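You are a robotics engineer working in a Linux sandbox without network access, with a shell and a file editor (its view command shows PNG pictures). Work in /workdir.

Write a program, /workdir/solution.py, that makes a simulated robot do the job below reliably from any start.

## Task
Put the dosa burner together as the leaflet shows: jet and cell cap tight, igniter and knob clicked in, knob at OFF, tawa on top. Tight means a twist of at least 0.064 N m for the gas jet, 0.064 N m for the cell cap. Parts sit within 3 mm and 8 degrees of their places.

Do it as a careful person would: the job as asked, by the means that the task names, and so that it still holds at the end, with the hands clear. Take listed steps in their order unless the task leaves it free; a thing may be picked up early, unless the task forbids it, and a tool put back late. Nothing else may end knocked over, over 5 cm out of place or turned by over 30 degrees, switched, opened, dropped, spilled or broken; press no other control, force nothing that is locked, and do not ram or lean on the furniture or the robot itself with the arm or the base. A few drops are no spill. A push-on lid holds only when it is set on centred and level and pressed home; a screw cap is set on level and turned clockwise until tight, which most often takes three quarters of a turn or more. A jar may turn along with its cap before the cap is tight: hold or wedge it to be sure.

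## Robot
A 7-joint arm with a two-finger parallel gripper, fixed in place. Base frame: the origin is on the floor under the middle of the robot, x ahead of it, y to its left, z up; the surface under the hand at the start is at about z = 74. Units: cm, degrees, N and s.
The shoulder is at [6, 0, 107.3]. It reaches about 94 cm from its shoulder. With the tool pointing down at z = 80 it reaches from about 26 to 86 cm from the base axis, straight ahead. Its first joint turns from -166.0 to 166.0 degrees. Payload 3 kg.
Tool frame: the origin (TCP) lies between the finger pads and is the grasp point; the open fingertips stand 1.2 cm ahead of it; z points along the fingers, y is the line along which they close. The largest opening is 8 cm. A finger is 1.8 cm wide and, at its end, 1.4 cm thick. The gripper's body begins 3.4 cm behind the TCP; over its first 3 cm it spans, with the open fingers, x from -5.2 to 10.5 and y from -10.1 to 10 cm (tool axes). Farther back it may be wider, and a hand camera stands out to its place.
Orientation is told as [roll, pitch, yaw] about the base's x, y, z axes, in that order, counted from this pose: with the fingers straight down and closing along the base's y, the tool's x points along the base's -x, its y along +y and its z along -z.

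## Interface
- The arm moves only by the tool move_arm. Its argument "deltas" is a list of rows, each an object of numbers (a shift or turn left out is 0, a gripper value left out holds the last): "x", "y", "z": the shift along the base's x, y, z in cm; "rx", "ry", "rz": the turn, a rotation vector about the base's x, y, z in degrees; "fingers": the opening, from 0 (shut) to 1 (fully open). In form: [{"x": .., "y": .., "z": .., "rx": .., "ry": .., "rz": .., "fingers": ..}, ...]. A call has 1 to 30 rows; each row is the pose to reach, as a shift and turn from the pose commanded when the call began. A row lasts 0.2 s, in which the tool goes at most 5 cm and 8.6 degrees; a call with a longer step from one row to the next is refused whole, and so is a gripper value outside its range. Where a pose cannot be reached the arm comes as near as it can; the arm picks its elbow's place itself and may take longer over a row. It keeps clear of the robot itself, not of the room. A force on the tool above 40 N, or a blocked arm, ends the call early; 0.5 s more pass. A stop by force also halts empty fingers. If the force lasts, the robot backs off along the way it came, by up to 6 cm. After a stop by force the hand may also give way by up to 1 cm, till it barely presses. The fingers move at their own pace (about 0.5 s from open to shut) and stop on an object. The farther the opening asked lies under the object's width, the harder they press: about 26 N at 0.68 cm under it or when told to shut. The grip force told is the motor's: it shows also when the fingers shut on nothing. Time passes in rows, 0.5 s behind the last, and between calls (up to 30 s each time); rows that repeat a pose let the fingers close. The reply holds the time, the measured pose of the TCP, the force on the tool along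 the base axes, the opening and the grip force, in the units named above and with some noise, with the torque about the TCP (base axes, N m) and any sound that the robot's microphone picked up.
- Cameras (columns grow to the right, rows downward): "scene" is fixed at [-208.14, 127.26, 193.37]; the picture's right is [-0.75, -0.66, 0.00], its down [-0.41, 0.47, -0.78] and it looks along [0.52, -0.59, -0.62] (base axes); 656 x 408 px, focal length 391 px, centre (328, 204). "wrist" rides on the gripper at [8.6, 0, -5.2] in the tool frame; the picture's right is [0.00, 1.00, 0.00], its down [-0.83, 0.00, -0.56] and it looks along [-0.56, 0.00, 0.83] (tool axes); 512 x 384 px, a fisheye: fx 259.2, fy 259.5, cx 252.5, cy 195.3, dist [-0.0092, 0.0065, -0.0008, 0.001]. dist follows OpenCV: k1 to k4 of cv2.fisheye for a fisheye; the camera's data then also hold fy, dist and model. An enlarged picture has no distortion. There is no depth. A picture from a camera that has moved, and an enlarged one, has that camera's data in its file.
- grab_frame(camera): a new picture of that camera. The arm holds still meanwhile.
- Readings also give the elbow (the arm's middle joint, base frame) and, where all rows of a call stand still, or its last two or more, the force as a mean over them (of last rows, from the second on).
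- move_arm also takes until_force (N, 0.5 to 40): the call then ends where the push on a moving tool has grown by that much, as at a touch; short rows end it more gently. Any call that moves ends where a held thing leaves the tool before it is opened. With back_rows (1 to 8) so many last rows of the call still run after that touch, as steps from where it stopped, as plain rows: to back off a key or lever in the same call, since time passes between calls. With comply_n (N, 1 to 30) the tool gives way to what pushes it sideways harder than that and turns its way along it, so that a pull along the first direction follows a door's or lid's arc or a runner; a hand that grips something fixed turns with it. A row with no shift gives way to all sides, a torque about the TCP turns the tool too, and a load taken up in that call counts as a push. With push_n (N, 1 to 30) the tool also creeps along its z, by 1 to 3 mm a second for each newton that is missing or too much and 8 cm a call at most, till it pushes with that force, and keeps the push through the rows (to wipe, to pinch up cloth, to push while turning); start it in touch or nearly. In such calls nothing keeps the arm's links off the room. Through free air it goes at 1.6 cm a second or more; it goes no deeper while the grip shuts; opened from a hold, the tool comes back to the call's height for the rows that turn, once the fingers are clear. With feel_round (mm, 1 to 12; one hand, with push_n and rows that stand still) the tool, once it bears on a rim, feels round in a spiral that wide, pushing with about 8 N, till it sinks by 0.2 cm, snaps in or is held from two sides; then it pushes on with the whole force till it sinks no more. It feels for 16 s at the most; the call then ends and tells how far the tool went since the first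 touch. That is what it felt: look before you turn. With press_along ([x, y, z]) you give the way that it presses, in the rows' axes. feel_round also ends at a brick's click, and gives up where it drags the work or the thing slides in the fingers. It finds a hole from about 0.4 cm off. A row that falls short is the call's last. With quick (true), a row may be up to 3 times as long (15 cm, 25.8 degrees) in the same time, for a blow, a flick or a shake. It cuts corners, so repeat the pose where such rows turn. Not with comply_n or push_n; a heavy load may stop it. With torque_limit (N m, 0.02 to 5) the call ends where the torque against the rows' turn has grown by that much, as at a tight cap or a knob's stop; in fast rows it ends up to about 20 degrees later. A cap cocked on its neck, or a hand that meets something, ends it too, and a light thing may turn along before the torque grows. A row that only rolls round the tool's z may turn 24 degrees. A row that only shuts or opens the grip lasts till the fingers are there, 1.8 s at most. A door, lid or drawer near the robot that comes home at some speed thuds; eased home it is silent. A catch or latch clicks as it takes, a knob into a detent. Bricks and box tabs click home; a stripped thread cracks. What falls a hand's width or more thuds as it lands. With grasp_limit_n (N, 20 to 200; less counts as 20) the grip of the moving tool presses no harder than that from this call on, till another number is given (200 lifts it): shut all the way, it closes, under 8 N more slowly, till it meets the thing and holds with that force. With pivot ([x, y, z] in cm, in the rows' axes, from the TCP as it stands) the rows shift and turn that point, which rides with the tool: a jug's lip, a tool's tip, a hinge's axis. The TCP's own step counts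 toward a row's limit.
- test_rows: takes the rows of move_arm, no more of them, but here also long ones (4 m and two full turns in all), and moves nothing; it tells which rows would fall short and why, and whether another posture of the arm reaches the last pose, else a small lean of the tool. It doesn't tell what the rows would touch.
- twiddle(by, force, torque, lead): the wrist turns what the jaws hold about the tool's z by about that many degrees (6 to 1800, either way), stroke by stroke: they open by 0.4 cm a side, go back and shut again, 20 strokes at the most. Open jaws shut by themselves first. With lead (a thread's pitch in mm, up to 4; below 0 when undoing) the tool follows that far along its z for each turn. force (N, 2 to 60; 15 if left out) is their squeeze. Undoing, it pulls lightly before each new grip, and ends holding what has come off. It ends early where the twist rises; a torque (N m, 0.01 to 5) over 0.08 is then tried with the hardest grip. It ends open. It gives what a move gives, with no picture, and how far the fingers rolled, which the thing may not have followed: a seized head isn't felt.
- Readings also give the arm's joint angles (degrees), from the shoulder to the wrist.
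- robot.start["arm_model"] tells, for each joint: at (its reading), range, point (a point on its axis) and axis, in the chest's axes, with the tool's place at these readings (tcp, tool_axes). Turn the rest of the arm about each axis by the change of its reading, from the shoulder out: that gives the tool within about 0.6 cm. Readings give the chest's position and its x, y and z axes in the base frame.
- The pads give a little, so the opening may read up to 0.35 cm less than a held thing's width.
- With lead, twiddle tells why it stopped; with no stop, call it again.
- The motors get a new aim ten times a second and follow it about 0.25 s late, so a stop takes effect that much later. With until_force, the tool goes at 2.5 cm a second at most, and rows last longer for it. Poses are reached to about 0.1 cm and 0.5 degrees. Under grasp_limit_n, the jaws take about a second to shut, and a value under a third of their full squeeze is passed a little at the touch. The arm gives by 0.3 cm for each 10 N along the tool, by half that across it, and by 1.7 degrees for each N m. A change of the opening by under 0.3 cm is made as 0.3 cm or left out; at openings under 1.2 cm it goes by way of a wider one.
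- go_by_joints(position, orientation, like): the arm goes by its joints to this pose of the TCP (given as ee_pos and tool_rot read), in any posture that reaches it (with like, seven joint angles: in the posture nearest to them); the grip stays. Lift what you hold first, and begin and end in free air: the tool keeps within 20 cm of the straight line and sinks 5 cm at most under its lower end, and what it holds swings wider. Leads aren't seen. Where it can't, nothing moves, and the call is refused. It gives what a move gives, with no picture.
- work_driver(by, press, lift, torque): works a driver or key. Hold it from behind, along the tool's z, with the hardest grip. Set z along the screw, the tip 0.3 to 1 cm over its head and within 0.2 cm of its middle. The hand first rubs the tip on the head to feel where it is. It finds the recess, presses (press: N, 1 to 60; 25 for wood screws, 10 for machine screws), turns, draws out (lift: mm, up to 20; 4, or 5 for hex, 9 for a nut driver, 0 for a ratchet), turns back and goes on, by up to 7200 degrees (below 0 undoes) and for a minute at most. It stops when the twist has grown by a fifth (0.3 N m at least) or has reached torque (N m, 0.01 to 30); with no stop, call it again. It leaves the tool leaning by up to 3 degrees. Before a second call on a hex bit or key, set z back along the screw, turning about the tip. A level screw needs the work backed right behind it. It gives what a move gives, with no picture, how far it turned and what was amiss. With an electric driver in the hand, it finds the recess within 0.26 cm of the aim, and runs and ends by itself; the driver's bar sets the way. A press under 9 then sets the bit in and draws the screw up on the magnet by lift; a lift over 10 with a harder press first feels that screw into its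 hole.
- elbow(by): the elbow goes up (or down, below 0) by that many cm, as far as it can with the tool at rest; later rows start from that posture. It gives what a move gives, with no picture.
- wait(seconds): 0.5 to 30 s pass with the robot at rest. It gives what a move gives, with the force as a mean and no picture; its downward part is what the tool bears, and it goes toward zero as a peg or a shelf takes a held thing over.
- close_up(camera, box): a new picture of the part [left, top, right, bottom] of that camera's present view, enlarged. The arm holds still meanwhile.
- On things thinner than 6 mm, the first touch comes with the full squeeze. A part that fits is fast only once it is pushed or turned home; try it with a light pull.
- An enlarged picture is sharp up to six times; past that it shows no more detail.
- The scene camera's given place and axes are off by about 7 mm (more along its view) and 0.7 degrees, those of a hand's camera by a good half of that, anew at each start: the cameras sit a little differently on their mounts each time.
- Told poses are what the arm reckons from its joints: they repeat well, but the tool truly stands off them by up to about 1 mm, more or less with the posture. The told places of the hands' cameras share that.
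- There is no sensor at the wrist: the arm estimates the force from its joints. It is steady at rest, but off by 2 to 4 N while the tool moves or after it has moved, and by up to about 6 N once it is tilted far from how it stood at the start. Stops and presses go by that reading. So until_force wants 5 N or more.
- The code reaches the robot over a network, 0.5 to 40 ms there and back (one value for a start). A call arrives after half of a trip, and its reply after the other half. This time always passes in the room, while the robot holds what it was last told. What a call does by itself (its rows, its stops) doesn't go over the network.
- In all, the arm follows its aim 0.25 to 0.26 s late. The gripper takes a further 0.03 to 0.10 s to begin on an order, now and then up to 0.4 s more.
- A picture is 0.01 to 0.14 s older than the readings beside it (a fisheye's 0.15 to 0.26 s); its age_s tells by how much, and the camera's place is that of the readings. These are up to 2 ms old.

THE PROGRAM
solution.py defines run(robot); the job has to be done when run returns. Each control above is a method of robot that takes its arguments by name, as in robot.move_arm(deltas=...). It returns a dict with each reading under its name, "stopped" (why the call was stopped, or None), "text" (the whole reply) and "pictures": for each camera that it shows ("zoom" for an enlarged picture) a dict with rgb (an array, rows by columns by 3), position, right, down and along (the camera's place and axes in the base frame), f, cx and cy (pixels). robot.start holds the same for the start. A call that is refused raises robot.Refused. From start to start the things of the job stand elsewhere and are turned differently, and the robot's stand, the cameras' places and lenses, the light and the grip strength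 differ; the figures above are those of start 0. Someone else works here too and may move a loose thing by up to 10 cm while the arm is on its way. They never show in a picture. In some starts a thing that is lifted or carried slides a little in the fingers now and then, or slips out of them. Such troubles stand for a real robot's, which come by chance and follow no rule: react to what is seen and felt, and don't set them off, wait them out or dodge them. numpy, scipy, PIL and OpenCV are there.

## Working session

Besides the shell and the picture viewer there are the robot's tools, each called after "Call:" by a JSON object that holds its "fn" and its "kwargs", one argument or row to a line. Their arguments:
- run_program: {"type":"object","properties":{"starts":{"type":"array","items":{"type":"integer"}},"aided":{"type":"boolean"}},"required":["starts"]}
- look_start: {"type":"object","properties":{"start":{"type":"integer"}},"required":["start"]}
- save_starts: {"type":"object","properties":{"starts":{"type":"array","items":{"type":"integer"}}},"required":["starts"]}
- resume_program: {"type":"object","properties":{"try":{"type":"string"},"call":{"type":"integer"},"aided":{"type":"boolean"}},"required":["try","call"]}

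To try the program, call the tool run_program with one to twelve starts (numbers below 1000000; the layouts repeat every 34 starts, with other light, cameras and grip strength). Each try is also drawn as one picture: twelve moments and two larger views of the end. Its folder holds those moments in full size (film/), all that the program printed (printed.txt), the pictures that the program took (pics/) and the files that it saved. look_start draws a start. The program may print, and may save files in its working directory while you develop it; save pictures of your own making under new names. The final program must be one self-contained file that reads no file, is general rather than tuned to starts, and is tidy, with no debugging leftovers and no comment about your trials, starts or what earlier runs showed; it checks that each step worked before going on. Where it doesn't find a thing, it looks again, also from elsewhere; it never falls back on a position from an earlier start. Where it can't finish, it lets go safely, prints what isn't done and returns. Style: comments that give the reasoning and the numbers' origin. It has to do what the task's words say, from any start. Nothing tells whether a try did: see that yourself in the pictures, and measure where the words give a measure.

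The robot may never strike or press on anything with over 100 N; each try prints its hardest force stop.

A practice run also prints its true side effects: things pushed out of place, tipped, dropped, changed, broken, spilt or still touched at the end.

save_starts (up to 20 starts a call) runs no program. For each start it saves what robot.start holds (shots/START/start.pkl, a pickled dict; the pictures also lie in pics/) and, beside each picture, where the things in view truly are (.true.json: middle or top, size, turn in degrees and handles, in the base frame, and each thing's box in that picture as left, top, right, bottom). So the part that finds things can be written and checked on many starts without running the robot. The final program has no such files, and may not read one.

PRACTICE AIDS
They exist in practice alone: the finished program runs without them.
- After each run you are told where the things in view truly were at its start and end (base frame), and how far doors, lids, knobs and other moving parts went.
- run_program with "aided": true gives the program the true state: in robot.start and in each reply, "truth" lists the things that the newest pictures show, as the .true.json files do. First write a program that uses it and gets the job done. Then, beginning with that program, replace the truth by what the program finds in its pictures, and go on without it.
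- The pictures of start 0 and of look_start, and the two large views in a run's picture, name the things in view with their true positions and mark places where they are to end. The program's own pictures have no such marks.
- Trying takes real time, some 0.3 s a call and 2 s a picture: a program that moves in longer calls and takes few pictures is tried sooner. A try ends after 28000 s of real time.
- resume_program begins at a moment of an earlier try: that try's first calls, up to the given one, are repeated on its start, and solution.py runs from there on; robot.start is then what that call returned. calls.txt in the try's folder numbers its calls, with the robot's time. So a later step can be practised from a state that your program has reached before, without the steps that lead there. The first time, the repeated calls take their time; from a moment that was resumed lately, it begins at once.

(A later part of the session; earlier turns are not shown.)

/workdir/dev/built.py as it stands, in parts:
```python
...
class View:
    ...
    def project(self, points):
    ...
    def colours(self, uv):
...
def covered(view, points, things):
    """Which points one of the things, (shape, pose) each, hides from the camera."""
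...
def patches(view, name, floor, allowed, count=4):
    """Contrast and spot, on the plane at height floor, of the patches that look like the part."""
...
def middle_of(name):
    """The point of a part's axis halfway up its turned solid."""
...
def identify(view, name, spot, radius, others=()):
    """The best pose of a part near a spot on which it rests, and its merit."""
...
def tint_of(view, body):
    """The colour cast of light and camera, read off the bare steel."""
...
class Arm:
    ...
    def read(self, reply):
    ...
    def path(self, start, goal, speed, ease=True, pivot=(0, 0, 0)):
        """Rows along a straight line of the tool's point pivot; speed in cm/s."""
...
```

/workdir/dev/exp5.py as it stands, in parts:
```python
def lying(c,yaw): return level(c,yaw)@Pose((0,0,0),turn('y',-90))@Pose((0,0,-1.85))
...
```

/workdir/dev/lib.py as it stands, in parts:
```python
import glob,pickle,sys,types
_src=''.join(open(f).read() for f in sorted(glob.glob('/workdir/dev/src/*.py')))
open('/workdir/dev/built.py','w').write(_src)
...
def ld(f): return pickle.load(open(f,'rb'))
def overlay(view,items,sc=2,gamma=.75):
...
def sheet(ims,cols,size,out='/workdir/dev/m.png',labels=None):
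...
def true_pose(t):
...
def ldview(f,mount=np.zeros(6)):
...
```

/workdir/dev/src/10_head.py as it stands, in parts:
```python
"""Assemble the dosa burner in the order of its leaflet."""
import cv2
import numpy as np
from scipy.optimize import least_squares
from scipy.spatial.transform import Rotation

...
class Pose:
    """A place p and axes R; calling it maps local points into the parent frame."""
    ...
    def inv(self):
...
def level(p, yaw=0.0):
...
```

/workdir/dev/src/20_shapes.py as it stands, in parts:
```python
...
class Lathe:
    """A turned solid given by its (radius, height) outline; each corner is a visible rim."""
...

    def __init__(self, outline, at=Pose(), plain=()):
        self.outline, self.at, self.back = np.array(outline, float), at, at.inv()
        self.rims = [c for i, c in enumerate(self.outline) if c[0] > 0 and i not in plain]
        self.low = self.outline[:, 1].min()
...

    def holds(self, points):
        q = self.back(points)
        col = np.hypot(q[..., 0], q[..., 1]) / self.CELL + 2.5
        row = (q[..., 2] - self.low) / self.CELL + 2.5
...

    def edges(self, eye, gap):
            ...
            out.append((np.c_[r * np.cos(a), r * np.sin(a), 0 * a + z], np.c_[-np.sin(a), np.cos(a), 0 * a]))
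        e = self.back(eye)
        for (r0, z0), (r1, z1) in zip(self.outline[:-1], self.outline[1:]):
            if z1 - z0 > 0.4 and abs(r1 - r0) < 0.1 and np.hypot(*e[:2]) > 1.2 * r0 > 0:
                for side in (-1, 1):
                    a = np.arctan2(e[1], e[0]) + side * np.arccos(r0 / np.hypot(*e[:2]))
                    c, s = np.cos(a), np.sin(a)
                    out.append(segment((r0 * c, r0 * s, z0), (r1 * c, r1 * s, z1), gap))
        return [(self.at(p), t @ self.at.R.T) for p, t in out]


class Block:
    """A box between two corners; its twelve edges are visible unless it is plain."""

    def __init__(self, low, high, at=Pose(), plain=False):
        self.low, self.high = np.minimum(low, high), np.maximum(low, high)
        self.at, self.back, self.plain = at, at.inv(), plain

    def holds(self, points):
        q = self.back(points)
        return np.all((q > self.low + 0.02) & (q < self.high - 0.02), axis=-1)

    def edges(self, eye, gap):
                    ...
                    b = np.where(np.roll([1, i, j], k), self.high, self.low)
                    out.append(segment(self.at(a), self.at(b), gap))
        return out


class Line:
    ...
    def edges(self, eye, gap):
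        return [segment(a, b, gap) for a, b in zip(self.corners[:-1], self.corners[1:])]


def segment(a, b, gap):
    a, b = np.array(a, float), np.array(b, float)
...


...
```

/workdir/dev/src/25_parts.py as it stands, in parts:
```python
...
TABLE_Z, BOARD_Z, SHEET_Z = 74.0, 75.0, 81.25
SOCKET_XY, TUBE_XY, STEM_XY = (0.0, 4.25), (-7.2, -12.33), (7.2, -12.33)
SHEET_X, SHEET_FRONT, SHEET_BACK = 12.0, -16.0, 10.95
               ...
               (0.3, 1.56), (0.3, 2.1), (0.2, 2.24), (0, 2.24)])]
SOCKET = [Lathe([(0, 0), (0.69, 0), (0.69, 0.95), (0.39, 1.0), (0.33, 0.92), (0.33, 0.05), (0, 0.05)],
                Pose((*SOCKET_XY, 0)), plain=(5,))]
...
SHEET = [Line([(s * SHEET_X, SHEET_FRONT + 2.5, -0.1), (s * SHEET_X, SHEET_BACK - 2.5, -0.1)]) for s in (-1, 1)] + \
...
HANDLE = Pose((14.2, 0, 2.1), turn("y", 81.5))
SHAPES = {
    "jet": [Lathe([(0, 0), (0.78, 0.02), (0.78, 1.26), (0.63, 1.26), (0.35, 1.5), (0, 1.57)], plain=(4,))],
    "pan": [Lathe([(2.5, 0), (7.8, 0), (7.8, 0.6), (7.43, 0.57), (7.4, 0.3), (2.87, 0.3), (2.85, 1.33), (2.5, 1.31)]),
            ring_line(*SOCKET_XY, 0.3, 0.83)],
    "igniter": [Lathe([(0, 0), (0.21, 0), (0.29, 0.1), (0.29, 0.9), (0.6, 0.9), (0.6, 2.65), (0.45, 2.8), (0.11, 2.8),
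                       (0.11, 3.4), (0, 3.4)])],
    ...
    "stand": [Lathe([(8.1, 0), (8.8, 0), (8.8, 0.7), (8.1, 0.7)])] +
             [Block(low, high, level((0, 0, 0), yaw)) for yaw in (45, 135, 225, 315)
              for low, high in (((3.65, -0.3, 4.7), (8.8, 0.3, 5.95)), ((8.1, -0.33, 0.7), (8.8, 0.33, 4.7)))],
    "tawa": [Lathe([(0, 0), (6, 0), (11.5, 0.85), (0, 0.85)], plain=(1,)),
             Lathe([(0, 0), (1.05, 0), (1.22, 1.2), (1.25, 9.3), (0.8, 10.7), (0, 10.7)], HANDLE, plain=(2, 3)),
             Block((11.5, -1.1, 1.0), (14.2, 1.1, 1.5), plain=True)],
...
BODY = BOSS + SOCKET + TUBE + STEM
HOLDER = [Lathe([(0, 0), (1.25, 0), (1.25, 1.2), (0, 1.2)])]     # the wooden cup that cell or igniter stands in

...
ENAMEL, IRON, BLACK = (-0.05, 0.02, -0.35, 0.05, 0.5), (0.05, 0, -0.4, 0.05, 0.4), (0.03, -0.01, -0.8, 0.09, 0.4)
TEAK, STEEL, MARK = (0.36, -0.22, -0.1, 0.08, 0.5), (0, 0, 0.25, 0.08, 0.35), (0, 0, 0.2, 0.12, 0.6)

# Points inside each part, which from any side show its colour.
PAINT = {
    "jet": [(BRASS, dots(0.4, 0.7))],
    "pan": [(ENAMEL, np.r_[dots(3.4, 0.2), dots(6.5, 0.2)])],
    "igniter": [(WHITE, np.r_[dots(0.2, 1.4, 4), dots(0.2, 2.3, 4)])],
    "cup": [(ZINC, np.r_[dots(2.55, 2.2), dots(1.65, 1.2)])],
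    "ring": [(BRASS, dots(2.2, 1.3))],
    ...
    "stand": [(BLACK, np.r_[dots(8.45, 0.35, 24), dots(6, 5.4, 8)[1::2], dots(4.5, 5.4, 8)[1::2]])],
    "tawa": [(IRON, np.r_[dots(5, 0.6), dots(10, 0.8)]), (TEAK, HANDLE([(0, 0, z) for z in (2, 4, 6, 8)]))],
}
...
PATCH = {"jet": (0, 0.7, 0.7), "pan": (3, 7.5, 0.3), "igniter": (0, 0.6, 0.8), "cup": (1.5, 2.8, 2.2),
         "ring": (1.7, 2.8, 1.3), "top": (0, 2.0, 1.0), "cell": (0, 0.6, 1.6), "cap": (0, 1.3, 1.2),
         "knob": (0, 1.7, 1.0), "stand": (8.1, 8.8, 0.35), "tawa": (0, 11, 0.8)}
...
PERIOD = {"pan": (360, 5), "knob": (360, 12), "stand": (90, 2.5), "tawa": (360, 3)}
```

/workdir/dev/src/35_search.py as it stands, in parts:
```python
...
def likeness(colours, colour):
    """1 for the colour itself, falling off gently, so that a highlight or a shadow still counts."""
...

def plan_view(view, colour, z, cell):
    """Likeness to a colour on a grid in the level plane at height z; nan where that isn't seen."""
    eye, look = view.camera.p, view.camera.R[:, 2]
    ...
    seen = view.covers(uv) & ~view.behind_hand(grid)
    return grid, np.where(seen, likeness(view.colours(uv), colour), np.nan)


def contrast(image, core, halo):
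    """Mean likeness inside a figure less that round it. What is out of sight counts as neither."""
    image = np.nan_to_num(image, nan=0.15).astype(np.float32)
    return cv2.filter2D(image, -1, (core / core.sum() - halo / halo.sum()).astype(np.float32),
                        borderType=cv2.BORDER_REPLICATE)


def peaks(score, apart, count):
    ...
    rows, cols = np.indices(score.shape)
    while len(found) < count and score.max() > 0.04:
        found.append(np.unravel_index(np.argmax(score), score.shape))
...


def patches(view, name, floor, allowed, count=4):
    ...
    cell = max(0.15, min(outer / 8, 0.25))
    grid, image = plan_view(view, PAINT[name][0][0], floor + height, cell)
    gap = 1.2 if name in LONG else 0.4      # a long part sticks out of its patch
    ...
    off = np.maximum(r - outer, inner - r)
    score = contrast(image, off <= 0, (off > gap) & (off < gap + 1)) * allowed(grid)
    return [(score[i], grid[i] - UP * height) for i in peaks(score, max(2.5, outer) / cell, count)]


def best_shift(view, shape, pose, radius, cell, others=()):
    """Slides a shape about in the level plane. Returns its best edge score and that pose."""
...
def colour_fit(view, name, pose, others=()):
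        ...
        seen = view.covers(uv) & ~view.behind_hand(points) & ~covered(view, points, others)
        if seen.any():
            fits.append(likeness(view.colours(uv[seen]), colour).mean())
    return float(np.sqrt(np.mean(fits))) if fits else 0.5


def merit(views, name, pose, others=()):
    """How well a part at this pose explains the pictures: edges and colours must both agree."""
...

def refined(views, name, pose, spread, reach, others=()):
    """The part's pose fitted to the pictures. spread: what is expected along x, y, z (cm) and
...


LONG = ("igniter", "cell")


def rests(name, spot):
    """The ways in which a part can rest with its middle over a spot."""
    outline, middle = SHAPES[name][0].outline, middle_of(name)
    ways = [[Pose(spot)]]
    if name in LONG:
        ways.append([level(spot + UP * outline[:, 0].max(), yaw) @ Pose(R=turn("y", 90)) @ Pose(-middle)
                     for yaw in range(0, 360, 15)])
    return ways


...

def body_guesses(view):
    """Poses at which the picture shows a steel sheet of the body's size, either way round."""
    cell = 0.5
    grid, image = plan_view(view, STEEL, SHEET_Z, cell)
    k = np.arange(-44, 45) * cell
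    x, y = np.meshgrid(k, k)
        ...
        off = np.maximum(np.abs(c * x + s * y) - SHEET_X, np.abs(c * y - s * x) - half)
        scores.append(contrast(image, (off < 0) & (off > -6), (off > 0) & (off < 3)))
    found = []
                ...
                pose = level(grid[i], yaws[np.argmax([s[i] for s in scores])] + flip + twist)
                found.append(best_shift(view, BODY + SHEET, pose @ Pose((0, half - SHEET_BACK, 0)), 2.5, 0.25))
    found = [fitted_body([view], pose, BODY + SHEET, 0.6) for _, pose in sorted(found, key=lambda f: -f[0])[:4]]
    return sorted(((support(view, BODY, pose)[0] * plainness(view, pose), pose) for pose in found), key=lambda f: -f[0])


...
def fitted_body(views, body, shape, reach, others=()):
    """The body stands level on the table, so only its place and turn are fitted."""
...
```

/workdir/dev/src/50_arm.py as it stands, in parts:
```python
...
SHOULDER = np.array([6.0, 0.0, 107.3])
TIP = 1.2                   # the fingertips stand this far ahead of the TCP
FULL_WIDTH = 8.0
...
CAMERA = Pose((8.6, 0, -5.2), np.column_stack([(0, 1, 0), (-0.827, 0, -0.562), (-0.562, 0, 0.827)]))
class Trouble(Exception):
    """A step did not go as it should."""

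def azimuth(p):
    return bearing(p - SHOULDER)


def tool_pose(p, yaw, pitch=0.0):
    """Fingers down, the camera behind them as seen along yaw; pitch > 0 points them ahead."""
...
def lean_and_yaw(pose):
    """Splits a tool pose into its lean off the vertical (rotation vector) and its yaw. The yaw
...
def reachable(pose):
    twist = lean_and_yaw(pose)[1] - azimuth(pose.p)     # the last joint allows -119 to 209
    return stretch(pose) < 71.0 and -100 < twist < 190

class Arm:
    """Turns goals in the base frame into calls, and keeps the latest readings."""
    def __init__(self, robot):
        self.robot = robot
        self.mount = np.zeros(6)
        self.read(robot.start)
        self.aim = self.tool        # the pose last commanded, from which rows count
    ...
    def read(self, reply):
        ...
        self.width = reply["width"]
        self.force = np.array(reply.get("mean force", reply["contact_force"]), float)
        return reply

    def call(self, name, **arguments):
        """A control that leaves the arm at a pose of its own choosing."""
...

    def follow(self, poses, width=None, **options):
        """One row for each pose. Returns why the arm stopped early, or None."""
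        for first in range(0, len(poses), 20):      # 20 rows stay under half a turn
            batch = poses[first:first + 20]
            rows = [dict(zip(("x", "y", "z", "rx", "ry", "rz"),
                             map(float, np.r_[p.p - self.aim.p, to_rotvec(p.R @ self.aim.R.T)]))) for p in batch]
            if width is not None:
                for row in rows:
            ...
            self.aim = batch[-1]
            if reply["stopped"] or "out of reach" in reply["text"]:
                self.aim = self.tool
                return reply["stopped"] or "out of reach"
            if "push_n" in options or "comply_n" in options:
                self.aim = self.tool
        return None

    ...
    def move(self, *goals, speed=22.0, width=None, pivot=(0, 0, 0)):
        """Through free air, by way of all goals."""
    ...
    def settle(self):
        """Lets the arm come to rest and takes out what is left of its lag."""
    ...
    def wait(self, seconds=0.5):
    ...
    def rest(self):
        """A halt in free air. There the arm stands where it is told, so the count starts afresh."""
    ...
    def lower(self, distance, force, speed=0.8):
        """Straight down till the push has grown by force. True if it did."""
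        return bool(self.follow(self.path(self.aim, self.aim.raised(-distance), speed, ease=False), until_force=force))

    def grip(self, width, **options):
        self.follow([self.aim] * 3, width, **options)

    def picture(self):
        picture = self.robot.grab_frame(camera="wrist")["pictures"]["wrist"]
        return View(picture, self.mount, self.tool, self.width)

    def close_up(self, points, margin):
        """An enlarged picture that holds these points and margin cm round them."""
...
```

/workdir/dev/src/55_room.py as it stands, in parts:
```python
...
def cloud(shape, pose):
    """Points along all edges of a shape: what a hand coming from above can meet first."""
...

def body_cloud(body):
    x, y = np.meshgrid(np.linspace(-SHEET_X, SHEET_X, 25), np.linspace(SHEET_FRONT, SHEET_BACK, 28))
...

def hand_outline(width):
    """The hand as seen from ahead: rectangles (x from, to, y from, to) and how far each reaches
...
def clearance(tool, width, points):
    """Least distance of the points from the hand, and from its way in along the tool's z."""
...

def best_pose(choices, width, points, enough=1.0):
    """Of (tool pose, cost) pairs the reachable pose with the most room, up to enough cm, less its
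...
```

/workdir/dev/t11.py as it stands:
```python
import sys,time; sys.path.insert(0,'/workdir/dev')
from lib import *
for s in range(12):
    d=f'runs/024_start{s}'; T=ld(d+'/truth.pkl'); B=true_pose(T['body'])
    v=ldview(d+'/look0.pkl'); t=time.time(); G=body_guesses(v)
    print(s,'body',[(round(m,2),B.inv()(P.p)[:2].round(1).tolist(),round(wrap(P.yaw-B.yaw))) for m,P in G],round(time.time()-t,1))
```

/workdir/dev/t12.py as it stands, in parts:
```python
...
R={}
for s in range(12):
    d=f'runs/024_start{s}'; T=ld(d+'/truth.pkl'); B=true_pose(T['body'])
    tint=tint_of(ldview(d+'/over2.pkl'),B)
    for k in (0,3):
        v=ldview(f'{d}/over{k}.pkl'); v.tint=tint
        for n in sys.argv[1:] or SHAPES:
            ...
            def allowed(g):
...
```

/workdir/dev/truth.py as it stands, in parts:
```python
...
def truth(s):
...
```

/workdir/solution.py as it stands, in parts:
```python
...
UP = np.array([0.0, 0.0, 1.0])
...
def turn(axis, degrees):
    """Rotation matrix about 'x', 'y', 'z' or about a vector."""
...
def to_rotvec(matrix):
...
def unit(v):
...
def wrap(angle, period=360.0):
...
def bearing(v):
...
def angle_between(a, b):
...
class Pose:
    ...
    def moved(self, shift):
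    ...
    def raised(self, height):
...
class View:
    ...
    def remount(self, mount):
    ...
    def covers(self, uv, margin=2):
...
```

```bash
cd /workdir && python3 - <<'E'
p='dev/src/20_shapes.py'; s=open(p).read()
s=s.replace('''    def __init__(self, outline, at=Pose(), plain=()):
        self.outline, self.at, self.back = np.array(outline, float), at, at.inv()
''','''    def __init__(self, outline, plain=()):
        self.outline = np.array(outline, float)
''')
s=s.replace('''    def holds(self, points):
        q = self.back(points)
        col =''','''    def holds(self, q):
        col =''')
s=s.replace('''        e = self.back(eye)
        for (r0''','''        for (r0''').replace('np.hypot(*e[:2])','np.hypot(*eye[:2])').replace('np.arctan2(e[1], e[0])','np.arctan2(eye[1], eye[0])')
s=s.replace("        return [(self.at(p), t @ self.at.R.T) for p, t in out]\n","        return out\n")
s=s.replace('''    def __init__(self, low, high, at=Pose(), plain=False):
        self.low, self.high = np.minimum(low, high), np.maximum(low, high)
        self.at, self.back, self.plain = at, at.inv(), plain

    def holds(self, points):
        q = self.back(points)
''','''    def __init__(self, low, high, plain=False):
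        self.low, self.high, self.plain = np.array(low, float), np.array(high, float), plain

    def holds(self, q):
''').replace("segment(self.at(a), self.at(b), gap)","segment(a, b, gap)")
s=s.replace('''def segment(a''','''class Placed:
    """A solid at a pose within a larger shape. A shape is a list of solids."""

    def __init__(self, solid, at):
        self.solid, self.at, self.back = solid, at, at.inv()

    def holds(self, points):
        return self.solid.holds(self.back(points))

    def edges(self, eye, gap):
        return [(self.at(p), t @ self.at.R.T) for p, t in self.solid.edges(self.back(eye), gap)]


def segment(a''')
open(p,'w').write(s)
p='dev/src/25_parts.py'; s=open(p).read()
a=s.index('SOCKET = '); b=s.index('SHEET = ')
s=s[:a]+'''SOCKET = [Placed(Lathe([(0, 0), (0.69, 0), (0.69, 0.95), (0.39, 1.0), (0.33, 0.92), (0.33, 0.05), (0, 0.05)],
                       plain=(5,)), Pose((*SOCKET_XY, 0)))]
TUBE = [Placed(Lathe([(0.75, 0), (1.05, 0), (1.05, 0.65), (0.81, 0.69), (0.75, 0.58)], plain=(0,)),
               Pose((*TUBE_XY, 0)))]
STEM = [Placed(Lathe([(0, 0), (0.8, 0), (0.8, 0.13), (0.3, 0.17), (0.3, 0.86), (0.2, 0.98), (0, 0.98)]),
               Pose((*STEM_XY, 0)))]
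CASE = [Block((-SHEET_X, SHEET_FRONT, TABLE_Z - SHEET_Z), (SHEET_X, SHEET_BACK, -0.15), plain=True)]
'''+s[b:]
s=s.replace("[Block(low, high, level((0, 0, 0), yaw)) for","[Placed(Block(low, high), level((0, 0, 0), yaw)) for")
s=s.replace("Lathe([(0, 0), (1.05, 0), (1.22, 1.2), (1.25, 9.3), (0.8, 10.7), (0, 10.7)], HANDLE, plain=(2, 3)),","Placed(Lathe([(0, 0), (1.05, 0), (1.22, 1.2), (1.25, 9.3), (0.8, 10.7), (0, 10.7)], plain=(2, 3)), HANDLE),")
s=s.replace("HOLDER = [Lathe([(0, 0), (1.25, 0), (1.25, 1.2), (0, 1.2)])]     # the wooden cup that cell or igniter stands in",
'''# The wooden holders that are fixed to the boards for the two long parts.
HOLDERS = {"igniter": [Lathe([(0.33, 0), (1.0, 0), (1.0, 1.2), (0.33, 1.2)], plain=(0,))],
           "cell": [Lathe([(0.75, 0), (1.25, 0), (1.25, 1.2), (0.75, 1.2)], plain=(0,))]}''')
s=s.replace('''
# Points inside each part''','''WOOD, CLOTH = (0.21, -0.25, 0, 0.08, 0.6), (-0.13, -0.07, 0, 0.06, 0.6)

# Points inside each part''')
s+='''LONG = ("igniter", "cell")      # these two may lie on their sides


class Seat(NamedTuple):
    """Where a part belongs, in the body's frame. Heights are those of its foot above the sheet."""
    xy: tuple
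    home: float         # when it is fully home
    entry: float        # when it first meets what takes it
    let_go: float       # when it is in far enough to be let go
    yaw: float = 0.0


# In the leaflet's order. The heights come from the sizes above and from touching down on each seat.
# The knob's mark is its y, and OFF is printed on the body's y side of the stem. The leaflet's view
# from above has the tawa's handle 39 degrees off the body's x.
SEATS = {"jet": Seat((0, 0), 1.56, 2.24, 2.15), "pan": Seat((0, 0), 0, 1.0, 0.05),
         "igniter": Seat(SOCKET_XY, 0.05, 1.0, 0.4), "cup": Seat((0, 0), 0.55, 1.56, 0.6),
         "ring": Seat((0, 0), 2.45, 3.15, 2.5), "top": Seat((0, 0), 3.55, 4.15, 3.6),
         "cell": Seat(TUBE_XY, -3.65, 0.7, -2.4), "cap": Seat(TUBE_XY, 0, 0.7, 0.5),
         "knob": Seat(STEM_XY, 0.17, 1.0, 0.3), "stand": Seat((0, 0), 0, 0.6, 0.05),
         "tawa": Seat((0, 0), 5.95, 5.95, 6.0, -39)}
PITCH_MM = {"jet": 1.0, "cap": 1.5}     # the screwed parts and how far they sink in a turn
CLICKED = {"igniter": (2.8, 0.6), "knob": (2.45, 0.0)}     # height of the face to press, finger opening for it

# How each upright part is held: the fingertips' height above its foot, and the opening when shut on it.
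# The heights leave the fingers just clear of what is round the seat.
HOLDS = {"jet": (0.25, 1.5), "pan": (0.45, 5.67), "igniter": (1.3, 1.08), "cup": (1.4, 5.74), "ring": (0.65, 5.81),
         "top": (0.45, 4.09), "cell": (3.4, 1.33), "cap": (0.4, 2.73), "knob": (1.05, 1.15), "stand": (3.85, 0.59),
         "tawa": (0.15, 2.2)}
'''
open(p,'w').write(s)
p='dev/src/10_head.py'; s=open(p).read()
s=s.replace('import cv2\n','from typing import NamedTuple\n\nimport cv2\n').replace('from scipy.optimize import least_squares\n','')
open(p,'w').write(s)
p='dev/src/35_search.py'; s=open(p).read()
s=s.replace('''LONG = ("igniter", "cell")


''','')
s=s.replace('''        if seen.any():
            fits.append(likeness(view.colours(uv[seen]), colour).mean())
    return float(np.sqrt(np.mean(fits))) if fits else 0.5''','''        fits.append(likeness(view.colours(uv[seen]), colour).mean() if seen.any() else 0.3)
    return float(np.sqrt(np.prod(fits) ** (1 / len(fits))))''')
s=s.replace('''def plan_view(view, colour, z, cell):
    """Likeness to a colour on a grid in the level plane at height z; nan where that isn't seen."""''','''def plan_view(view, z, cell):
    """A grid in the level plane at height z and the colours seen there; nan where it is out of sight."""''')
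s=s.replace("np.where(seen, likeness(view.colours(uv), colour), np.nan)","np.where(seen[..., None], view.colours(uv), np.nan)")
s=s.replace('''def contrast(image, core, halo):
    """Mean likeness inside a figure less that round it. What is out of sight counts as neither."""
    image = np.nan_to_num(image, nan=0.15).astype(np.float32)
    return cv2.filter2D(image, -1, (core / core.sum() - halo / halo.sum()).astype(np.float32),
                        borderType=cv2.BORDER_REPLICATE)
''','''def mean_over(image, figure):
    """The mean of a likeness over a figure laid round each cell. What is out of sight counts for little."""
    image = np.nan_to_num(image, nan=0.15).astype(np.float32)
    return cv2.filter2D(image, -1, (figure / figure.sum()).astype(np.float32), borderType=cv2.BORDER_REPLICATE)
''')
s=s.replace("grid, image = plan_view(view, PAINT[name][0][0], floor + height, cell)","grid, colours = plan_view(view, floor + height, cell)")
s=s.replace('''    score = contrast(image, off <= 0, (off > gap) & (off < gap + 1)) * allowed(grid)
''','''    halo = (off > gap) & (off < gap + 1)
    image = likeness(colours, PAINT[name][0][0])
    ground = np.max([likeness(colours, c) for c in ((STEEL, ENAMEL) if floor > BOARD_Z else (WOOD, CLOTH))], axis=0)
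    score = (mean_over(image, off <= 0) - mean_over(image, halo)) * np.sqrt(np.abs(mean_over(ground, halo))) * allowed(grid)
''')
s=s.replace("    grid, image = plan_view(view, STEEL, SHEET_Z, cell)\n","    grid, colours = plan_view(view, SHEET_Z, cell)\n    image = likeness(colours, STEEL)\n")
s=s.replace("scores.append(contrast(image, (off < 0) & (off > -6), (off > 0) & (off < 3)))","scores.append(mean_over(image, (off < 0) & (off > -6)) - mean_over(image, (off > 0) & (off < 3)))")
open(p,'w').write(s)
E
time python3 dev/t12.py igniter tawa knob jet cell
```

```text
cell 0.33/0.04 0.48/0.03 0.31/0.00 0.32/0.05 0.35/0.04 0.33/0.00 0.41/0.03 0.25/0.00 0.40/0.00 0.51/0.04 0.51/0.05 0.49/0.00
igniter 0.39/0.15 0.36/0.14<156> 0.48/0.09<99> 0.34/0.18<93> 0.38/0.18<8> 0.32/0.24 0.41/0.20 0.36/0.30<12> 0.47/0.32<100> 0.44/0.13 0.39/0.22<25> 0.31/0.18
jet 0.50/0.14 0.41/0.09 0.44/0.01 0.43/0.01 0.34/0.02 0.42/0.00 0.46/0.16 0.48/0.11 0.36/0.11 0.46/0.19 0.43/0.17 0.47/0.18
knob 0.47/0.09 0.33/0.08 0.34/0.08<13> 0.35/0.06 0.32/0.08 0.44/0.07 0.26/0.10 0.28/0.13 0.40/0.08 0.44/0.09 0.45/0.09 0.40/0.08<11>
t {'tawa': 0.6, 'knob': 0.5, 'cell': 0.4, 'igniter': 0.7, 'jet': 0.4}
tawa 0.19/0.02 0.40/0.03 0.38/0.00 0.26/0.02 0.36/0.00 0.39/0.02 0.39/0.04 0.26/0.03<179> 0.37/0.04 0.39/0.00 0.40/0.03 0.34/0.03
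xcell 0.04 0.02 0.03 0.04 0.04 0.06 0.04 0.06 0.05 0.04 0.03 0.04
xigniter 0.27 0.28 0.25 0.25 0.23 0.24 0.23 0.29 0.22 0.29 0.33 0.35
xjet 0.02 0.01 0.02 0.03 0.02 0.03 0.07 0.00 0.05 0.03 0.04 0.05
xknob 0.15 0.12 0.16 0.16 0.16 0.11 0.16 0.18 0.17 0.19 0.20 0.18
xtawa 0.02 0.00 0.00 0.02 0.01 0.00 0.02 0.03 0.00 0.02 0.02 0.03
real	0m57.929s
user	0m56.246s
sys	0m1.694s
```

```bash
cd /workdir && cat > dev/t14.py <<'E'
import sys,time; sys.path.insert(0,'/workdir/dev')
from lib import *
ims=[];L=[]
def crop(v,n,P,lab,r=30):
    u,w=v.project(P(middle_of(n))).astype(int)
    im=overlay(v,[(SHAPES[n],P)],3,1); im=np.pad(im,((3*r,3*r),(3*r,3*r),(0,0)))[3*w:3*w+6*r,3*u:3*u+6*r]; ims.append(im); L.append(lab)
for s,k,n in [(1,3,'igniter'),(2,3,'igniter'),(3,3,'igniter'),(7,3,'igniter'),(8,3,'igniter'),(10,0,'igniter'),(11,0,'igniter'),(7,0,'tawa')]:
    d=f'runs/024_start{s}'; T=ld(d+'/truth.pkl'); B=true_pose(T['body'])
    v=ldview(f'{d}/over{k}.pkl'); v.tint=tint_of(ldview(d+'/over2.pkl'),B)
    def allowed(g):
        q=B.inv()(g); ok=(np.abs(q[...,0])<55)&(np.abs(q[...,1])<30)&(np.abs(q[...,0])>12)
        for o in SHAPES:
            if PATCH[o][1]>PATCH[n][1] and o!='stand': ok&=np.linalg.norm((g-true_pose(T[o]).p)[...,:2],axis=-1)>PATCH[o][1]+.5
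        return ok
    F=sorted([(m*np.sqrt(c),m,c,P2) for c,p in patches(v,n,75,allowed) for m,P2 in [identify(v,n,p,1.2)]],key=lambda f:-f[0])
    for f in F[:2]: crop(v,n,f[3],f'{s} m{f[1]:.2f} c{f[2]:.2f}',30 if n!='tawa' else 170)
sheet(ims,8,190,labels=L)
E
python3 dev/t14.py
```

```text
(no output)
```

View /workdir/dev/m.png

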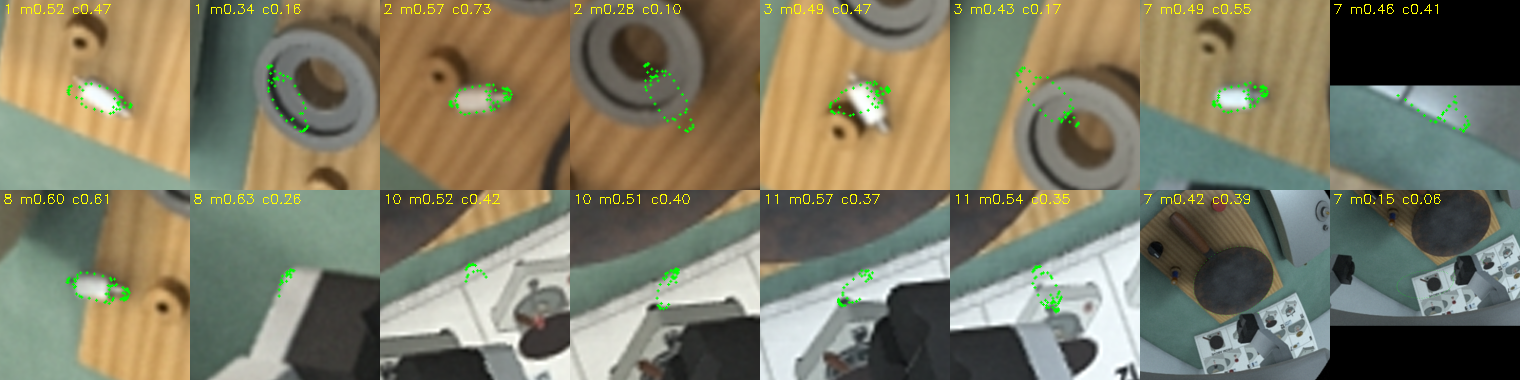

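```bash
cd /workdir && python3 - <<'E'
p='dev/src/35_search.py'; s=open(p).read()
s=s.replace('''    score = (mean_over(image, off <= 0) - mean_over(image, halo)) * np.sqrt(np.abs(mean_over(ground, halo))) * allowed(grid)
''','''    score = (mean_over(image, off <= 0) - mean_over(image, halo)) * mean_over(ground, halo) * allowed(grid)
''')
s=s.replace("score.max() > 0.04","score.max() > 0.02")
s=s.replace('''    if name in LONG:
        ways.append([level(spot + UP * outline[:, 0].max(), yaw) @ Pose(R=turn("y", 90)) @ Pose(-middle)
                     for yaw in range(0, 360, 15)])
    return ways
''','''    if name in LONG:
        ways.append([lying(name, spot, yaw) for yaw in range(0, 360, 15)])
    return ways
''')
s=s.replace('''    outline, middle = SHAPES[name][0].outline, middle_of(name)
    ways''','''    ways''')
s=s.replace('''def rests(name''','''def lying(name, spot, yaw):
    """On its side with its middle over the spot and its foot pointing along yaw."""
    return level(spot + UP * PATCH[name][1], yaw) @ Pose(R=turn("y", -90)) @ Pose(-middle_of(name))


def rests(name''').replace("UP * PATCH[name][1], yaw","UP * radius_of(name), yaw")
s=s.replace('''def refined(''','''def radius_of(name):
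    return SHAPES[name][0].outline[:, 0].max()


def refined(''')
open(p,'w').write(s)
p='dev/src/25_parts.py'; s=open(p).read()
s=s.replace('''(TEAK, HANDLE([(0, 0, z) for z in (2, 4, 6, 8)]))],''','''(TEAK, HANDLE([(0, 0, z) for z in (2, 4, 6, 8)])),
             (IRON, np.array([(12.2, 0, 1.3), (12.8, 0, 1.3), (13.4, 0, 1.3)]))],''')
open(p,'w').write(s)

p='dev/src/50_arm.py'; s=open(p).read()
s=s.replace('''        self.mount = np.zeros(6)
''','''        self.mount, self.tint = np.zeros(6), np.zeros(2)
        self.clicks = 0             # how many snaps the microphone has picked up
''')
s=s.replace('''        self.force = np.array(reply.get("mean force", reply["contact_force"]), float)
''','''        self.clicks += any(sound in str(reply.get("heard", "")) for sound in ("snap", "click"))
''')
s=s.replace("self.mount, self.tool, self.width)","self.mount, self.tool, self.width, self.tint)")
s=s.replace('''-100 < twist < 190''','''-100 < twist < 200''')
s=s.replace('''        for first in range(0, len(poses), 20):      # 20 rows stay under half a turn
            batch = poses[first:first + 20]
            rows = [dict(zip(("x", "y", "z", "rx", "ry", "rz"),
                             map(float, np.r_[p.p - self.aim.p, to_rotvec(p.R @ self.aim.R.T)]))) for p in batch]
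''','''        for first in range(0, len(poses), 20):      # 20 rows stay under half a turn
            batch = poses[first:first + 20]
            rows = self.rows(batch)
''')
s=s.replace('''    def follow(self''','''    def rows(self, poses):
        return [dict(zip(("x", "y", "z", "rx", "ry", "rz"),
                         map(float, np.r_[p.p - self.aim.p, to_rotvec(p.R @ self.aim.R.T)]))) for p in poses]

    def can_follow(self, poses):
        return "every row is in reach" in self.robot.test_rows(deltas=self.rows(poses))["text"]

    def follow(self''')
s=s.replace('''            if reply["stopped"] or "out of reach" in reply["text"]:
                self.aim = self.tool
                return reply["stopped"] or "out of reach"
            if "push_n" in options or "comply_n" in options:
                self.aim = self.tool
''','''            if reply["stopped"] or "push_n" in options or "comply_n" in options:
                self.aim = self.tool
            elif np.linalg.norm(self.tool.p - self.aim.p) > 1.5 or angle_between(self.tool.R[0], self.aim.R[0]) > 6:
                self.aim = self.tool
                return "the pose is out of reach"
            if reply["stopped"]:
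                return reply["stopped"]
''')
s=s.replace('''        """Straight down till the push has grown by force. True if it did."""
        return bool(self.follow(self.path(self.aim, self.aim.raised(-distance), speed, ease=False), until_force=force))
''','''        """Straight down till the push has grown by force. True if it did."""
        why = self.follow(self.path(self.aim, self.aim.raised(-distance), speed, ease=False), until_force=force)
        if why and "left the tool" in why:
            raise Trouble(why)
        return bool(why)
''')
open(p,'w').write(s)

p='dev/src/55_room.py'; s=open(p).read()
a=s.index('def body_cloud'); b=s.index('def hand_outline')
s=s[:a]+'''def flat_cloud(xs, ys, z):
    return np.array([(x, y, z) for x in xs for y in ys])


SHEET_CLOUD = flat_cloud(np.linspace(-SHEET_X, SHEET_X, 25), np.linspace(SHEET_FRONT, SHEET_BACK, 28), 0)


'''+s[b:]
a=s.index('def best_pose')
s=s[:a]+'''def lowest_point(tool):
    """How far the hand reaches below the TCP."""
    corners = [(x, y, front) for *sides, front in hand_outline(FULL_WIDTH / 2) for x in sides[:2] for y in sides[2:]]
    return -float((np.array(corners) @ tool.R[2]).min())


def room_for(tool, width, points):
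    """Clearance of a hand that comes straight down to a pose."""
    heights = (0,) if tool.tilt > 177 else (0, 0.8, 2, 4)
    return min(clearance(tool.raised(h), width, points) for h in heights)


def rating(tool, room):
    """Room counts up to 1 cm, and a touch fourfold. Little twist against the arm is preferred,
    as the camera was calibrated there."""
    twist = lean_and_yaw(tool)[1] - azimuth(tool.p)
    return min(room, 1.0) + 3 * min(room, 0.2) + 0.05 * room - abs(twist) / 500


def near(points, spot, distance):
    return points[np.linalg.norm(points[:, :2] - spot[:2], axis=1) < distance]


# ---------------------------------------------------------------- ways to take hold

class Grasp(NamedTuple):
    tool: Pose
    width: float        # the opening when shut on the part
    opening: float      # the opening on the way in
    cost: float


def pinch(xy, bottom, yaw, pitch):
    """A tool pose with the pads' front ends beside the point xy and their lowest corner at height bottom."""
    tool = tool_pose((0, 0, 0), yaw, pitch)
    corner = tool((np.copysign(0.9, pitch), 0, TIP))
    contact = tool((0.55 * pitch / 45, 0, 0.85))
    return tool.moved((xy[0] - contact[0], xy[1] - contact[1], bottom - corner[2]))


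def is_lying(pose):
    return 45 < pose.tilt < 135


def foot_bearing(pose):
    return bearing(-pose.R[:, 2])


def grasps(name, pose):
    """All ways to take a part as it stands. A leaning hand and a narrow opening cost a little,
    so they serve only where reach or room is short."""
    tips, width = HOLDS[name]
    leans = [(0, 0), (12, 0.5), (-12, 0.5), (24, 0.9), (-24, 0.9)]
    if is_lying(pose):
        # Across the part, where shutting straightens a slight skew, or else by its two ends.
        middle, length = pose(middle_of(name)), 2 * middle_of(name)[2]
        holds = [(pose(middle_of(name) + UP * along), foot_bearing(pose) + flip + skew, width, 1.2 * abs(along) + abs(skew) / 25)
                 for along in (0, -0.4, 0.4) for flip in (0, 180) for skew in (0, -12, 12, -24, 24)]
        holds += [(middle, foot_bearing(pose) + side, length - 0.1, 1.3) for side in (-90, 90)]
        holds = [(point, point[2] - radius_of(name) + 0.1, *rest) for point, *rest in holds]
    elif name == "stand":
        # One of its four arms near the inner end, so that the stand hangs nearly level.
        holds = [(pose(turn("z", arm) @ (4.7, 0, 0)), pose.p[2] + tips, pose.yaw + arm + flip, width, 0)
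                 for arm in (45, 135, 225, 315) for flip in (0, 180)]
    elif name == "tawa":
        # The round handle would let 8 N of pan swing down. Held by the flat strap, with the hand
        # leaning 8 degrees, the handle bears on the camera's housing and the pan hangs level.
        holds, leans = [(pose((12.8, 0, 0)), pose.p[2] + tips, pose.yaw + 180, width, 0)], [(8, 0)]
    else:
        yaws = pose.yaw + (np.array([90, 270]) if name == "knob" else np.arange(0, 360, 6))
        holds = [(pose(UP * tips), pose.p[2] + tips, yaw, width, 0) for yaw in yaws]
    return [Grasp(pinch(point, bottom, yaw, pitch), width, width + spare, cost + lean_cost + spare_cost)
            for point, bottom, yaw, width, cost in holds for pitch, lean_cost in leans
            for spare, spare_cost in ((1.4, 0), (0.8, 0.45))]


def righting_grasps(name, pose):
    """A lying part is taken with the hand leaning 45 degrees from its top end. Leaning 45 degrees
    the other way then stands it up. The grip is high on the part, leaving the foot free to go in."""
    point = pose(UP * {"igniter": 2.25, "cell": 3.7}[name])
    width = HOLDS[name][1]
    return [Grasp(pinch(point, point[2] - radius_of(name) + 0.1, foot_bearing(pose), 45), width, width + 1.4, 0)]

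'''
open(p,'w').write(s)
E
cat > dev/src/60_job.py <<'E'

# ---------------------------------------------------------------- knowing where things are

FOUND = 0.3     # the merit from which a fit counts: true poses reach 0.4 to 0.8, wrong ones stay near 0.2


class Bench:
    """What is known of the table, and the looks that keep it up to date."""

    def __init__(self, arm):
        self.arm = arm
        self.body = None
        self.loose = {}         # name: pose where the part was last seen or let go
        self.fitted = {}        # name: pose in the body's frame
        self.holders = {}       # name of the part: pose of its holder

    # -- what stands in the way of the hand or of the camera

    def landmarks(self):
        return BODY + [Placed(solid, at) for name, at in self.fitted.items() for solid in SHAPES[name]]

    def neighbours(self, name):
        return [(SHAPES[other], pose) for other, pose in self.loose.items() if other != name] + \
               [(HOLDERS[other], pose) for other, pose in self.holders.items()]

    def things(self, name, spot):
        """All but the named part that may hide something near the spot."""
        things = self.neighbours(name) + [(self.landmarks() + CASE, self.body)]
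        return [(shape, pose) for shape, pose in things if len(near(cloud(shape, pose), spot, 10))]

    def obstacles(self, name=None):
        clouds = [cloud(shape, pose) for shape, pose in self.neighbours(name)]
        return np.concatenate(clouds + [cloud(self.landmarks(), self.body), self.body(SHEET_CLOUD)])

    def over_sheet(self, points, margin=0.0):
        q = self.body.inv()(points)
        return (np.abs(q[..., 0]) < SHEET_X + margin) & (q[..., 1] > SHEET_FRONT - margin) & (q[..., 1] < SHEET_BACK + margin)

    def travel(self, goal, width=None, load=None):
        """Up, across and down, no higher than it takes. load: (name, pose in the tool) of a held part."""
        arm, start = self.arm, self.arm.aim
        points = self.obstacles(load and load[0])
        held = cloud(SHAPES[load[0]], load[1]) if load else np.zeros((1, 3))
        line = goal.p[:2] - start.p[:2]
        share = np.clip((points[:, :2] - start.p[:2]) @ line / (line @ line + 1e-9), 0, 1)
        aside = np.linalg.norm(points[:, :2] - start.p[:2] - share[:, None] * line, axis=1)
        top = points[aside < 3 + max(11, np.linalg.norm(held, axis=1).max()), 2].max(initial=BOARD_Z + 1.2)
        hang = max(max(lowest_point(tool), -(held @ tool.R[2]).min()) for tool in arm.path(start, goal, 22) + [start])
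        z = top + hang + 1.5
        ways = [pose.raised(z - pose.p[2]) for pose in (start, goal) if pose.p[2] < z]
        arm.move(*ways, goal, width=width, speed=15.0 if load else 22.0)
        arm.rest()

    def hover(self, spot, distance, width=None):
        """Brings the hand this far over a spot, which puts the spot in the middle of the picture."""
        points = self.obstacles()
        for more in (0, 4, 8, 12, 16):
            for pitch in (0, 12, 24, 36):
                tool = tool_pose(spot, azimuth(spot), pitch) @ Pose((0, 0, -distance - more))
                if reachable(tool) and clearance(tool, FULL_WIDTH, points) > 1.5:
                    return self.travel(tool, width)
        raise Trouble("the place is out of reach")

    # -- the body

    def find_body(self):
        """Looks round from high up, first ahead of the hand and then to both sides."""
        arm, first = self.arm, azimuth(self.arm.tool.p)
        for reach in (42, 56):
            for aside in (0, 35, -35, 70, -70):
                heading = float(np.clip(first + aside, -150, 150))
                place = SHOULDER * (1, 1, 0) + turn("z", heading) @ (reach, 0, 115)
                arm.move(arm.aim.raised(max(0, 100 - arm.aim.p[2])), tool_pose(place, heading), width=FULL_WIDTH)
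                arm.rest()
                for score, body in body_guesses(arm.picture(), self.landmarks())[:1]:
                    if score > 0.35 and self.confirm_body(body):
                        return
        raise Trouble("the burner's body is not to be seen")

    def body_view(self, body, twist, pitch, height):
        """A close-up of boss, socket, tube and stem from one side."""
        tool = tool_pose((0, 0, 0), body.yaw + 90 + twist, pitch)
        camera = tool @ CAMERA
        axis = camera.R @ unit((0, -0.12, 1))       # a little above the picture's middle, clear of the fingers
        tool = tool.moved(body((0, -6, 0)) + axis * height / axis[2] - camera.p)
        if not reachable(tool):
            return []
        self.arm.move(tool)
        self.arm.rest()
        return [self.arm.close_up(body([(*xy, 0) for xy in (SOCKET_XY, TUBE_XY, STEM_XY)]), 2)]

    def confirm_body(self, body):
        """Fits the body closely. The first time, views from several sides also give the camera's
        true place on its mount, since its errors turn with the hand and the body's do not."""
        arm, shape = self.arm, self.landmarks()
        views = self.body_view(body, 0, 0, 24)
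        body = fitted_body(views, body, shape, 1.0)
        if not views or support(views[0], shape, body)[0] < 0.25:
            return False
        if self.body is None:
            for twist, pitch, height in ((-70, 0, 20), (0, -25, 31), (70, 0, 20), (140, 0, 20)):
                views += self.body_view(body, twist, pitch, height)

            def sights(x):
                for view in views:
                    view.remount(x[3:])
                return [(view, shape, level(body.p + (x[0], x[1], 0), body.yaw + x[2]), ()) for view in views]

            # The mount's spreads are those that the robot's description gives.
            x = adjust(sights, (1, 1, 2, 0.5, 0.5, 0.5, 0.5, 0.5, 0.9), (1, 0.8, 0.6, 0.4, 0.3, 0.2, 0.15, 0.1, 0.07, 0.05))
            if np.median([support(*sight)[0] for sight in sights(x)]) < 0.35:
                return False
            body = sights(x)[0][2]
            arm.mount, arm.tint = x[3:], tint_of(views[0], body)
        self.body = body
        return True

    def refit_body(self, view, others):
        """Follows the body's creep under twisting and pressing, from what a close-up shows of it.
        False if the body should show there and does not."""
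        shape = self.landmarks()
        if support(view, shape, self.body, others)[1] < 25:
            return True
        x = adjust(lambda x: [(view, shape, self.body.moved((*x, 0)), others)], (0.15, 0.15), (0.3, 0.2, 0.1, 0.07, 0.05, 0.03))
        if support(view, shape, self.body.moved((*x, 0)), others)[0] < 0.2:
            return False
        self.body = self.body.moved((*x, 0))
        return True

    # -- loose parts

    def spots(self, view, name):
        """(score, pose) of what looks like the part in a wide picture, best first."""
        def free(grid):
            # The boards flank the body; behind y = 24 stands the leaflet.
            q = self.body.inv()(grid)
            ok = (np.abs(q[..., 0]) < 60) & (np.abs(q[..., 1]) < 25)
            for other, pose in self.loose.items():
                if other not in (name, "stand") and radius_of(other) > radius_of(name):
                    ok &= np.linalg.norm((grid - pose.p)[..., :2], axis=-1) > radius_of(other)
            return ok

        found = patches(view, name, BOARD_Z, lambda grid: free(grid) & ~self.over_sheet(grid))
        if self.over_sheet(view.camera.p, 12):
            found += patches(view, name, SHEET_Z, lambda grid: self.over_sheet(grid, -0.3), count=2)
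        tried = [(contrast, *identify(view, name, spot, 1.2, self.things(name, spot))) for contrast, spot in found]
        return sorted(((fit * np.sqrt(contrast), pose) for contrast, fit, pose in tried if fit > 0.2), key=lambda f: -f[0])

    def overview(self, x, y):
        """A wide picture of the table round a place in the body's frame; a whole board fits in."""
        spot = self.body((x, y - 3, BOARD_Z - SHEET_Z))
        self.hover(spot, 27, FULL_WIDTH)
        return self.arm.picture()

    def survey(self):
        """Both boards, the large parts first so that no piece of them passes for a small one."""
        views = [self.overview(x, -2) for x in (30, -30)]
        for name in sorted(set(SEATS) - set(self.fitted), key=radius_of, reverse=True):
            score, pose = max((f for view in views for f in self.spots(view, name)), key=lambda f: f[0], default=(0, None))
            if score > 0.12:
                self.loose[name] = pose

    def review(self, view):
        """Checks the parts that a wide picture shows, and follows those that have been moved."""
        for name in sorted(self.loose, key=radius_of, reverse=True):
            pose = self.loose[name]
            others = self.things(name, pose.p)
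            middle = pose(middle_of(name))[None]
            if np.linalg.norm((middle - view.camera.p)[0, :2]) > 22 or not view.covers(view.project(middle), 12)[0] \
                    or view.behind_hand(middle)[0] or covered(view, middle, others)[0]:
                continue
            fit = merit([view], name, refined([view], name, pose, (0.3, 0.3, 0.1, 0, 0, 3), 0.4, others), others)
            if fit < FOUND:
                for score, new in self.spots(view, name)[:1]:
                    if score > 0.15 and np.linalg.norm(new.p - pose.p) < 14 and merit([view], name, new, others) > fit + 0.1:
                        self.loose[name] = new

    def examine(self, name, guess):
        """Looks closely at a guess. Returns the part's pose and the close-up, or None."""
        arm, self.loose[name] = self.arm, guess
        self.hover(guess(middle_of(name)), max(10, 2 * radius_of(name)))
        wide = arm.picture()
        self.review(wide)
        if np.linalg.norm(self.loose[name].p - guess.p) > 3:
            guess = self.loose[name]
            self.hover(guess(middle_of(name)), max(10, 2 * radius_of(name)))
            wide = arm.picture()
        guess = self.loose[name]
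        view = arm.close_up(cloud(SHAPES[name], guess), 1.8)
        others = self.things(name, guess.p)
        spot = guess(middle_of(name)) - UP * radius_of(name) if is_lying(guess) else guess.p
        pose = identify(view, name, spot, 1.2, others)[1]
        poses = [refined([view], name, p, (0.3, 0.3, 0.4, 2, 2, 3), 0.3, others) for p in (pose, guess)]
        fit, pose = max(((merit([view], name, p, others), p) for p in poses), key=lambda f: f[0])
        if fit < FOUND:
            return None
        self.loose[name] = pose
        if name in HOLDERS:
            self.note_holder(name, pose, wide)
        return pose, view

    def note_holder(self, name, pose, view):
        """A long part stands in its holder or has fallen near it; the fingers must miss the holder."""
        if name in self.holders or pose.p[2] > SHEET_Z - 2:
            return
        spot = Pose((*pose(middle_of(name))[:2], BOARD_Z))
        if is_lying(pose):
            others = [(SHAPES[name], pose)]
            spot = best_shift(view, HOLDERS[name], spot, 4.5, 0.1)[1]
            if support(view, HOLDERS[name], spot, others)[0] < 0.3:
                return
        self.holders[name] = spot

    def locate(self, name):
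        """The part's pose and a close-up of it: where it was last, else wherever wide pictures
        from ever other places show it."""
        last = self.loose.get(name)
        seen = last and self.examine(name, last)
        if seen:
            return seen
        self.loose.pop(name, None)
        x, y, _ = self.body.inv()(last.p) if last else (0, 0, 0)
        places = [(30, -2), (-30, -2), (0, -4), (36, -13), (-36, -13), (24, 11), (-24, 11), (45, 8), (-45, 8), (0, -18), (0, 14)]
        for place in [(x, y)] + sorted(places, key=lambda p: np.hypot(p[0] - x, p[1] - y)):
            for score, guess in self.spots(self.overview(*place), name)[:2]:
                seen = score > 0.08 and self.examine(name, guess)
                if seen:
                    return seen
                self.loose.pop(name, None)
        raise Trouble("it is nowhere to be seen")

    def resting(self, name, pose):
        """The pose with what is known of resting things put in: a part that is nearly level is
        level, and lies on the table, a board or the sheet if it is nearly there."""
        lies = is_lying(pose)
        if abs(pose.tilt - 90 * lies) > 5:
            return pose
        spot = pose(middle_of(name)) - UP * radius_of(name) if lies else pose.p.copy()
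        floors = [z for z in (TABLE_Z, BOARD_Z, SHEET_Z) if abs(spot[2] - z) < 0.45]
        if floors and (lies or name not in LONG):       # holders raise the long parts
            spot[2] = floors[0]
        return lying(name, spot, foot_bearing(pose)) if lies else level(spot, pose.yaw)

E
cat > dev/src/70_work.py <<'E'

# ---------------------------------------------------------------- putting it together

TOUCH = 6.0     # N; the force reading is off by up to 4 N on the move
TIGHT = 0.1     # N m; half as much again as the 0.064 asked, and still within the jaws' friction
PRESS = 28.0    # N; push fits take up to 25
TURNING_SPOT = (0, -12.3, 0)    # on the sheet's front edge, where the camera can hang lower than the sheet


class Load(NamedTuple):
    name: str
    pose: Pose          # in the tool frame
    width: float
    origin: Pose        # where it was taken from


class Job:
    def __init__(self, robot):
        self.arm = Arm(robot)
        self.bench = Bench(self.arm)
        self.load = None
        self.fast = set()       # screwed parts that are tight and clicked ones that have clicked
        self.missed = []        # tool poses at which a grasp failed

    # -- choosing

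    def seat_poses(self, name, height):
        """Every pose in which the part is right, with its foot at this height."""
        seat = SEATS[name]
        yaws = seat.yaw + np.arange(0, 360, PERIOD[name][0] if name in PERIOD else 8)
        return [self.bench.body @ level((*seat.xy, height), yaw) for yaw in yaws]

    def best_goal(self, name, poses, held, opening):
        """Of the poses for a part held like this, the best for the hand: (rating, pose)."""
        points = near(self.bench.obstacles(name), poses[0].p, 30)
        tools = [(pose @ held.inv(), pose) for pose in poses]
        rated = [(rating(tool, room_for(tool, opening, points)), pose) for tool, pose in tools if reachable(tool)]
        return max(rated, key=lambda r: r[0], default=(-np.inf, None))

    def best_grasp(self, name, pose, choices, goals):
        """The grasp with the most room, both here and at one of the goals."""
        points = near(self.bench.obstacles(name), pose.p, 30)
        rated = []
        for grasp in choices:
            if reachable(grasp.tool):
                failed = sum(np.linalg.norm(tool.p - grasp.tool.p) < 1 and
                             np.linalg.norm(to_rotvec(tool.R @ grasp.tool.R.T)) < 20 for tool in self.missed)
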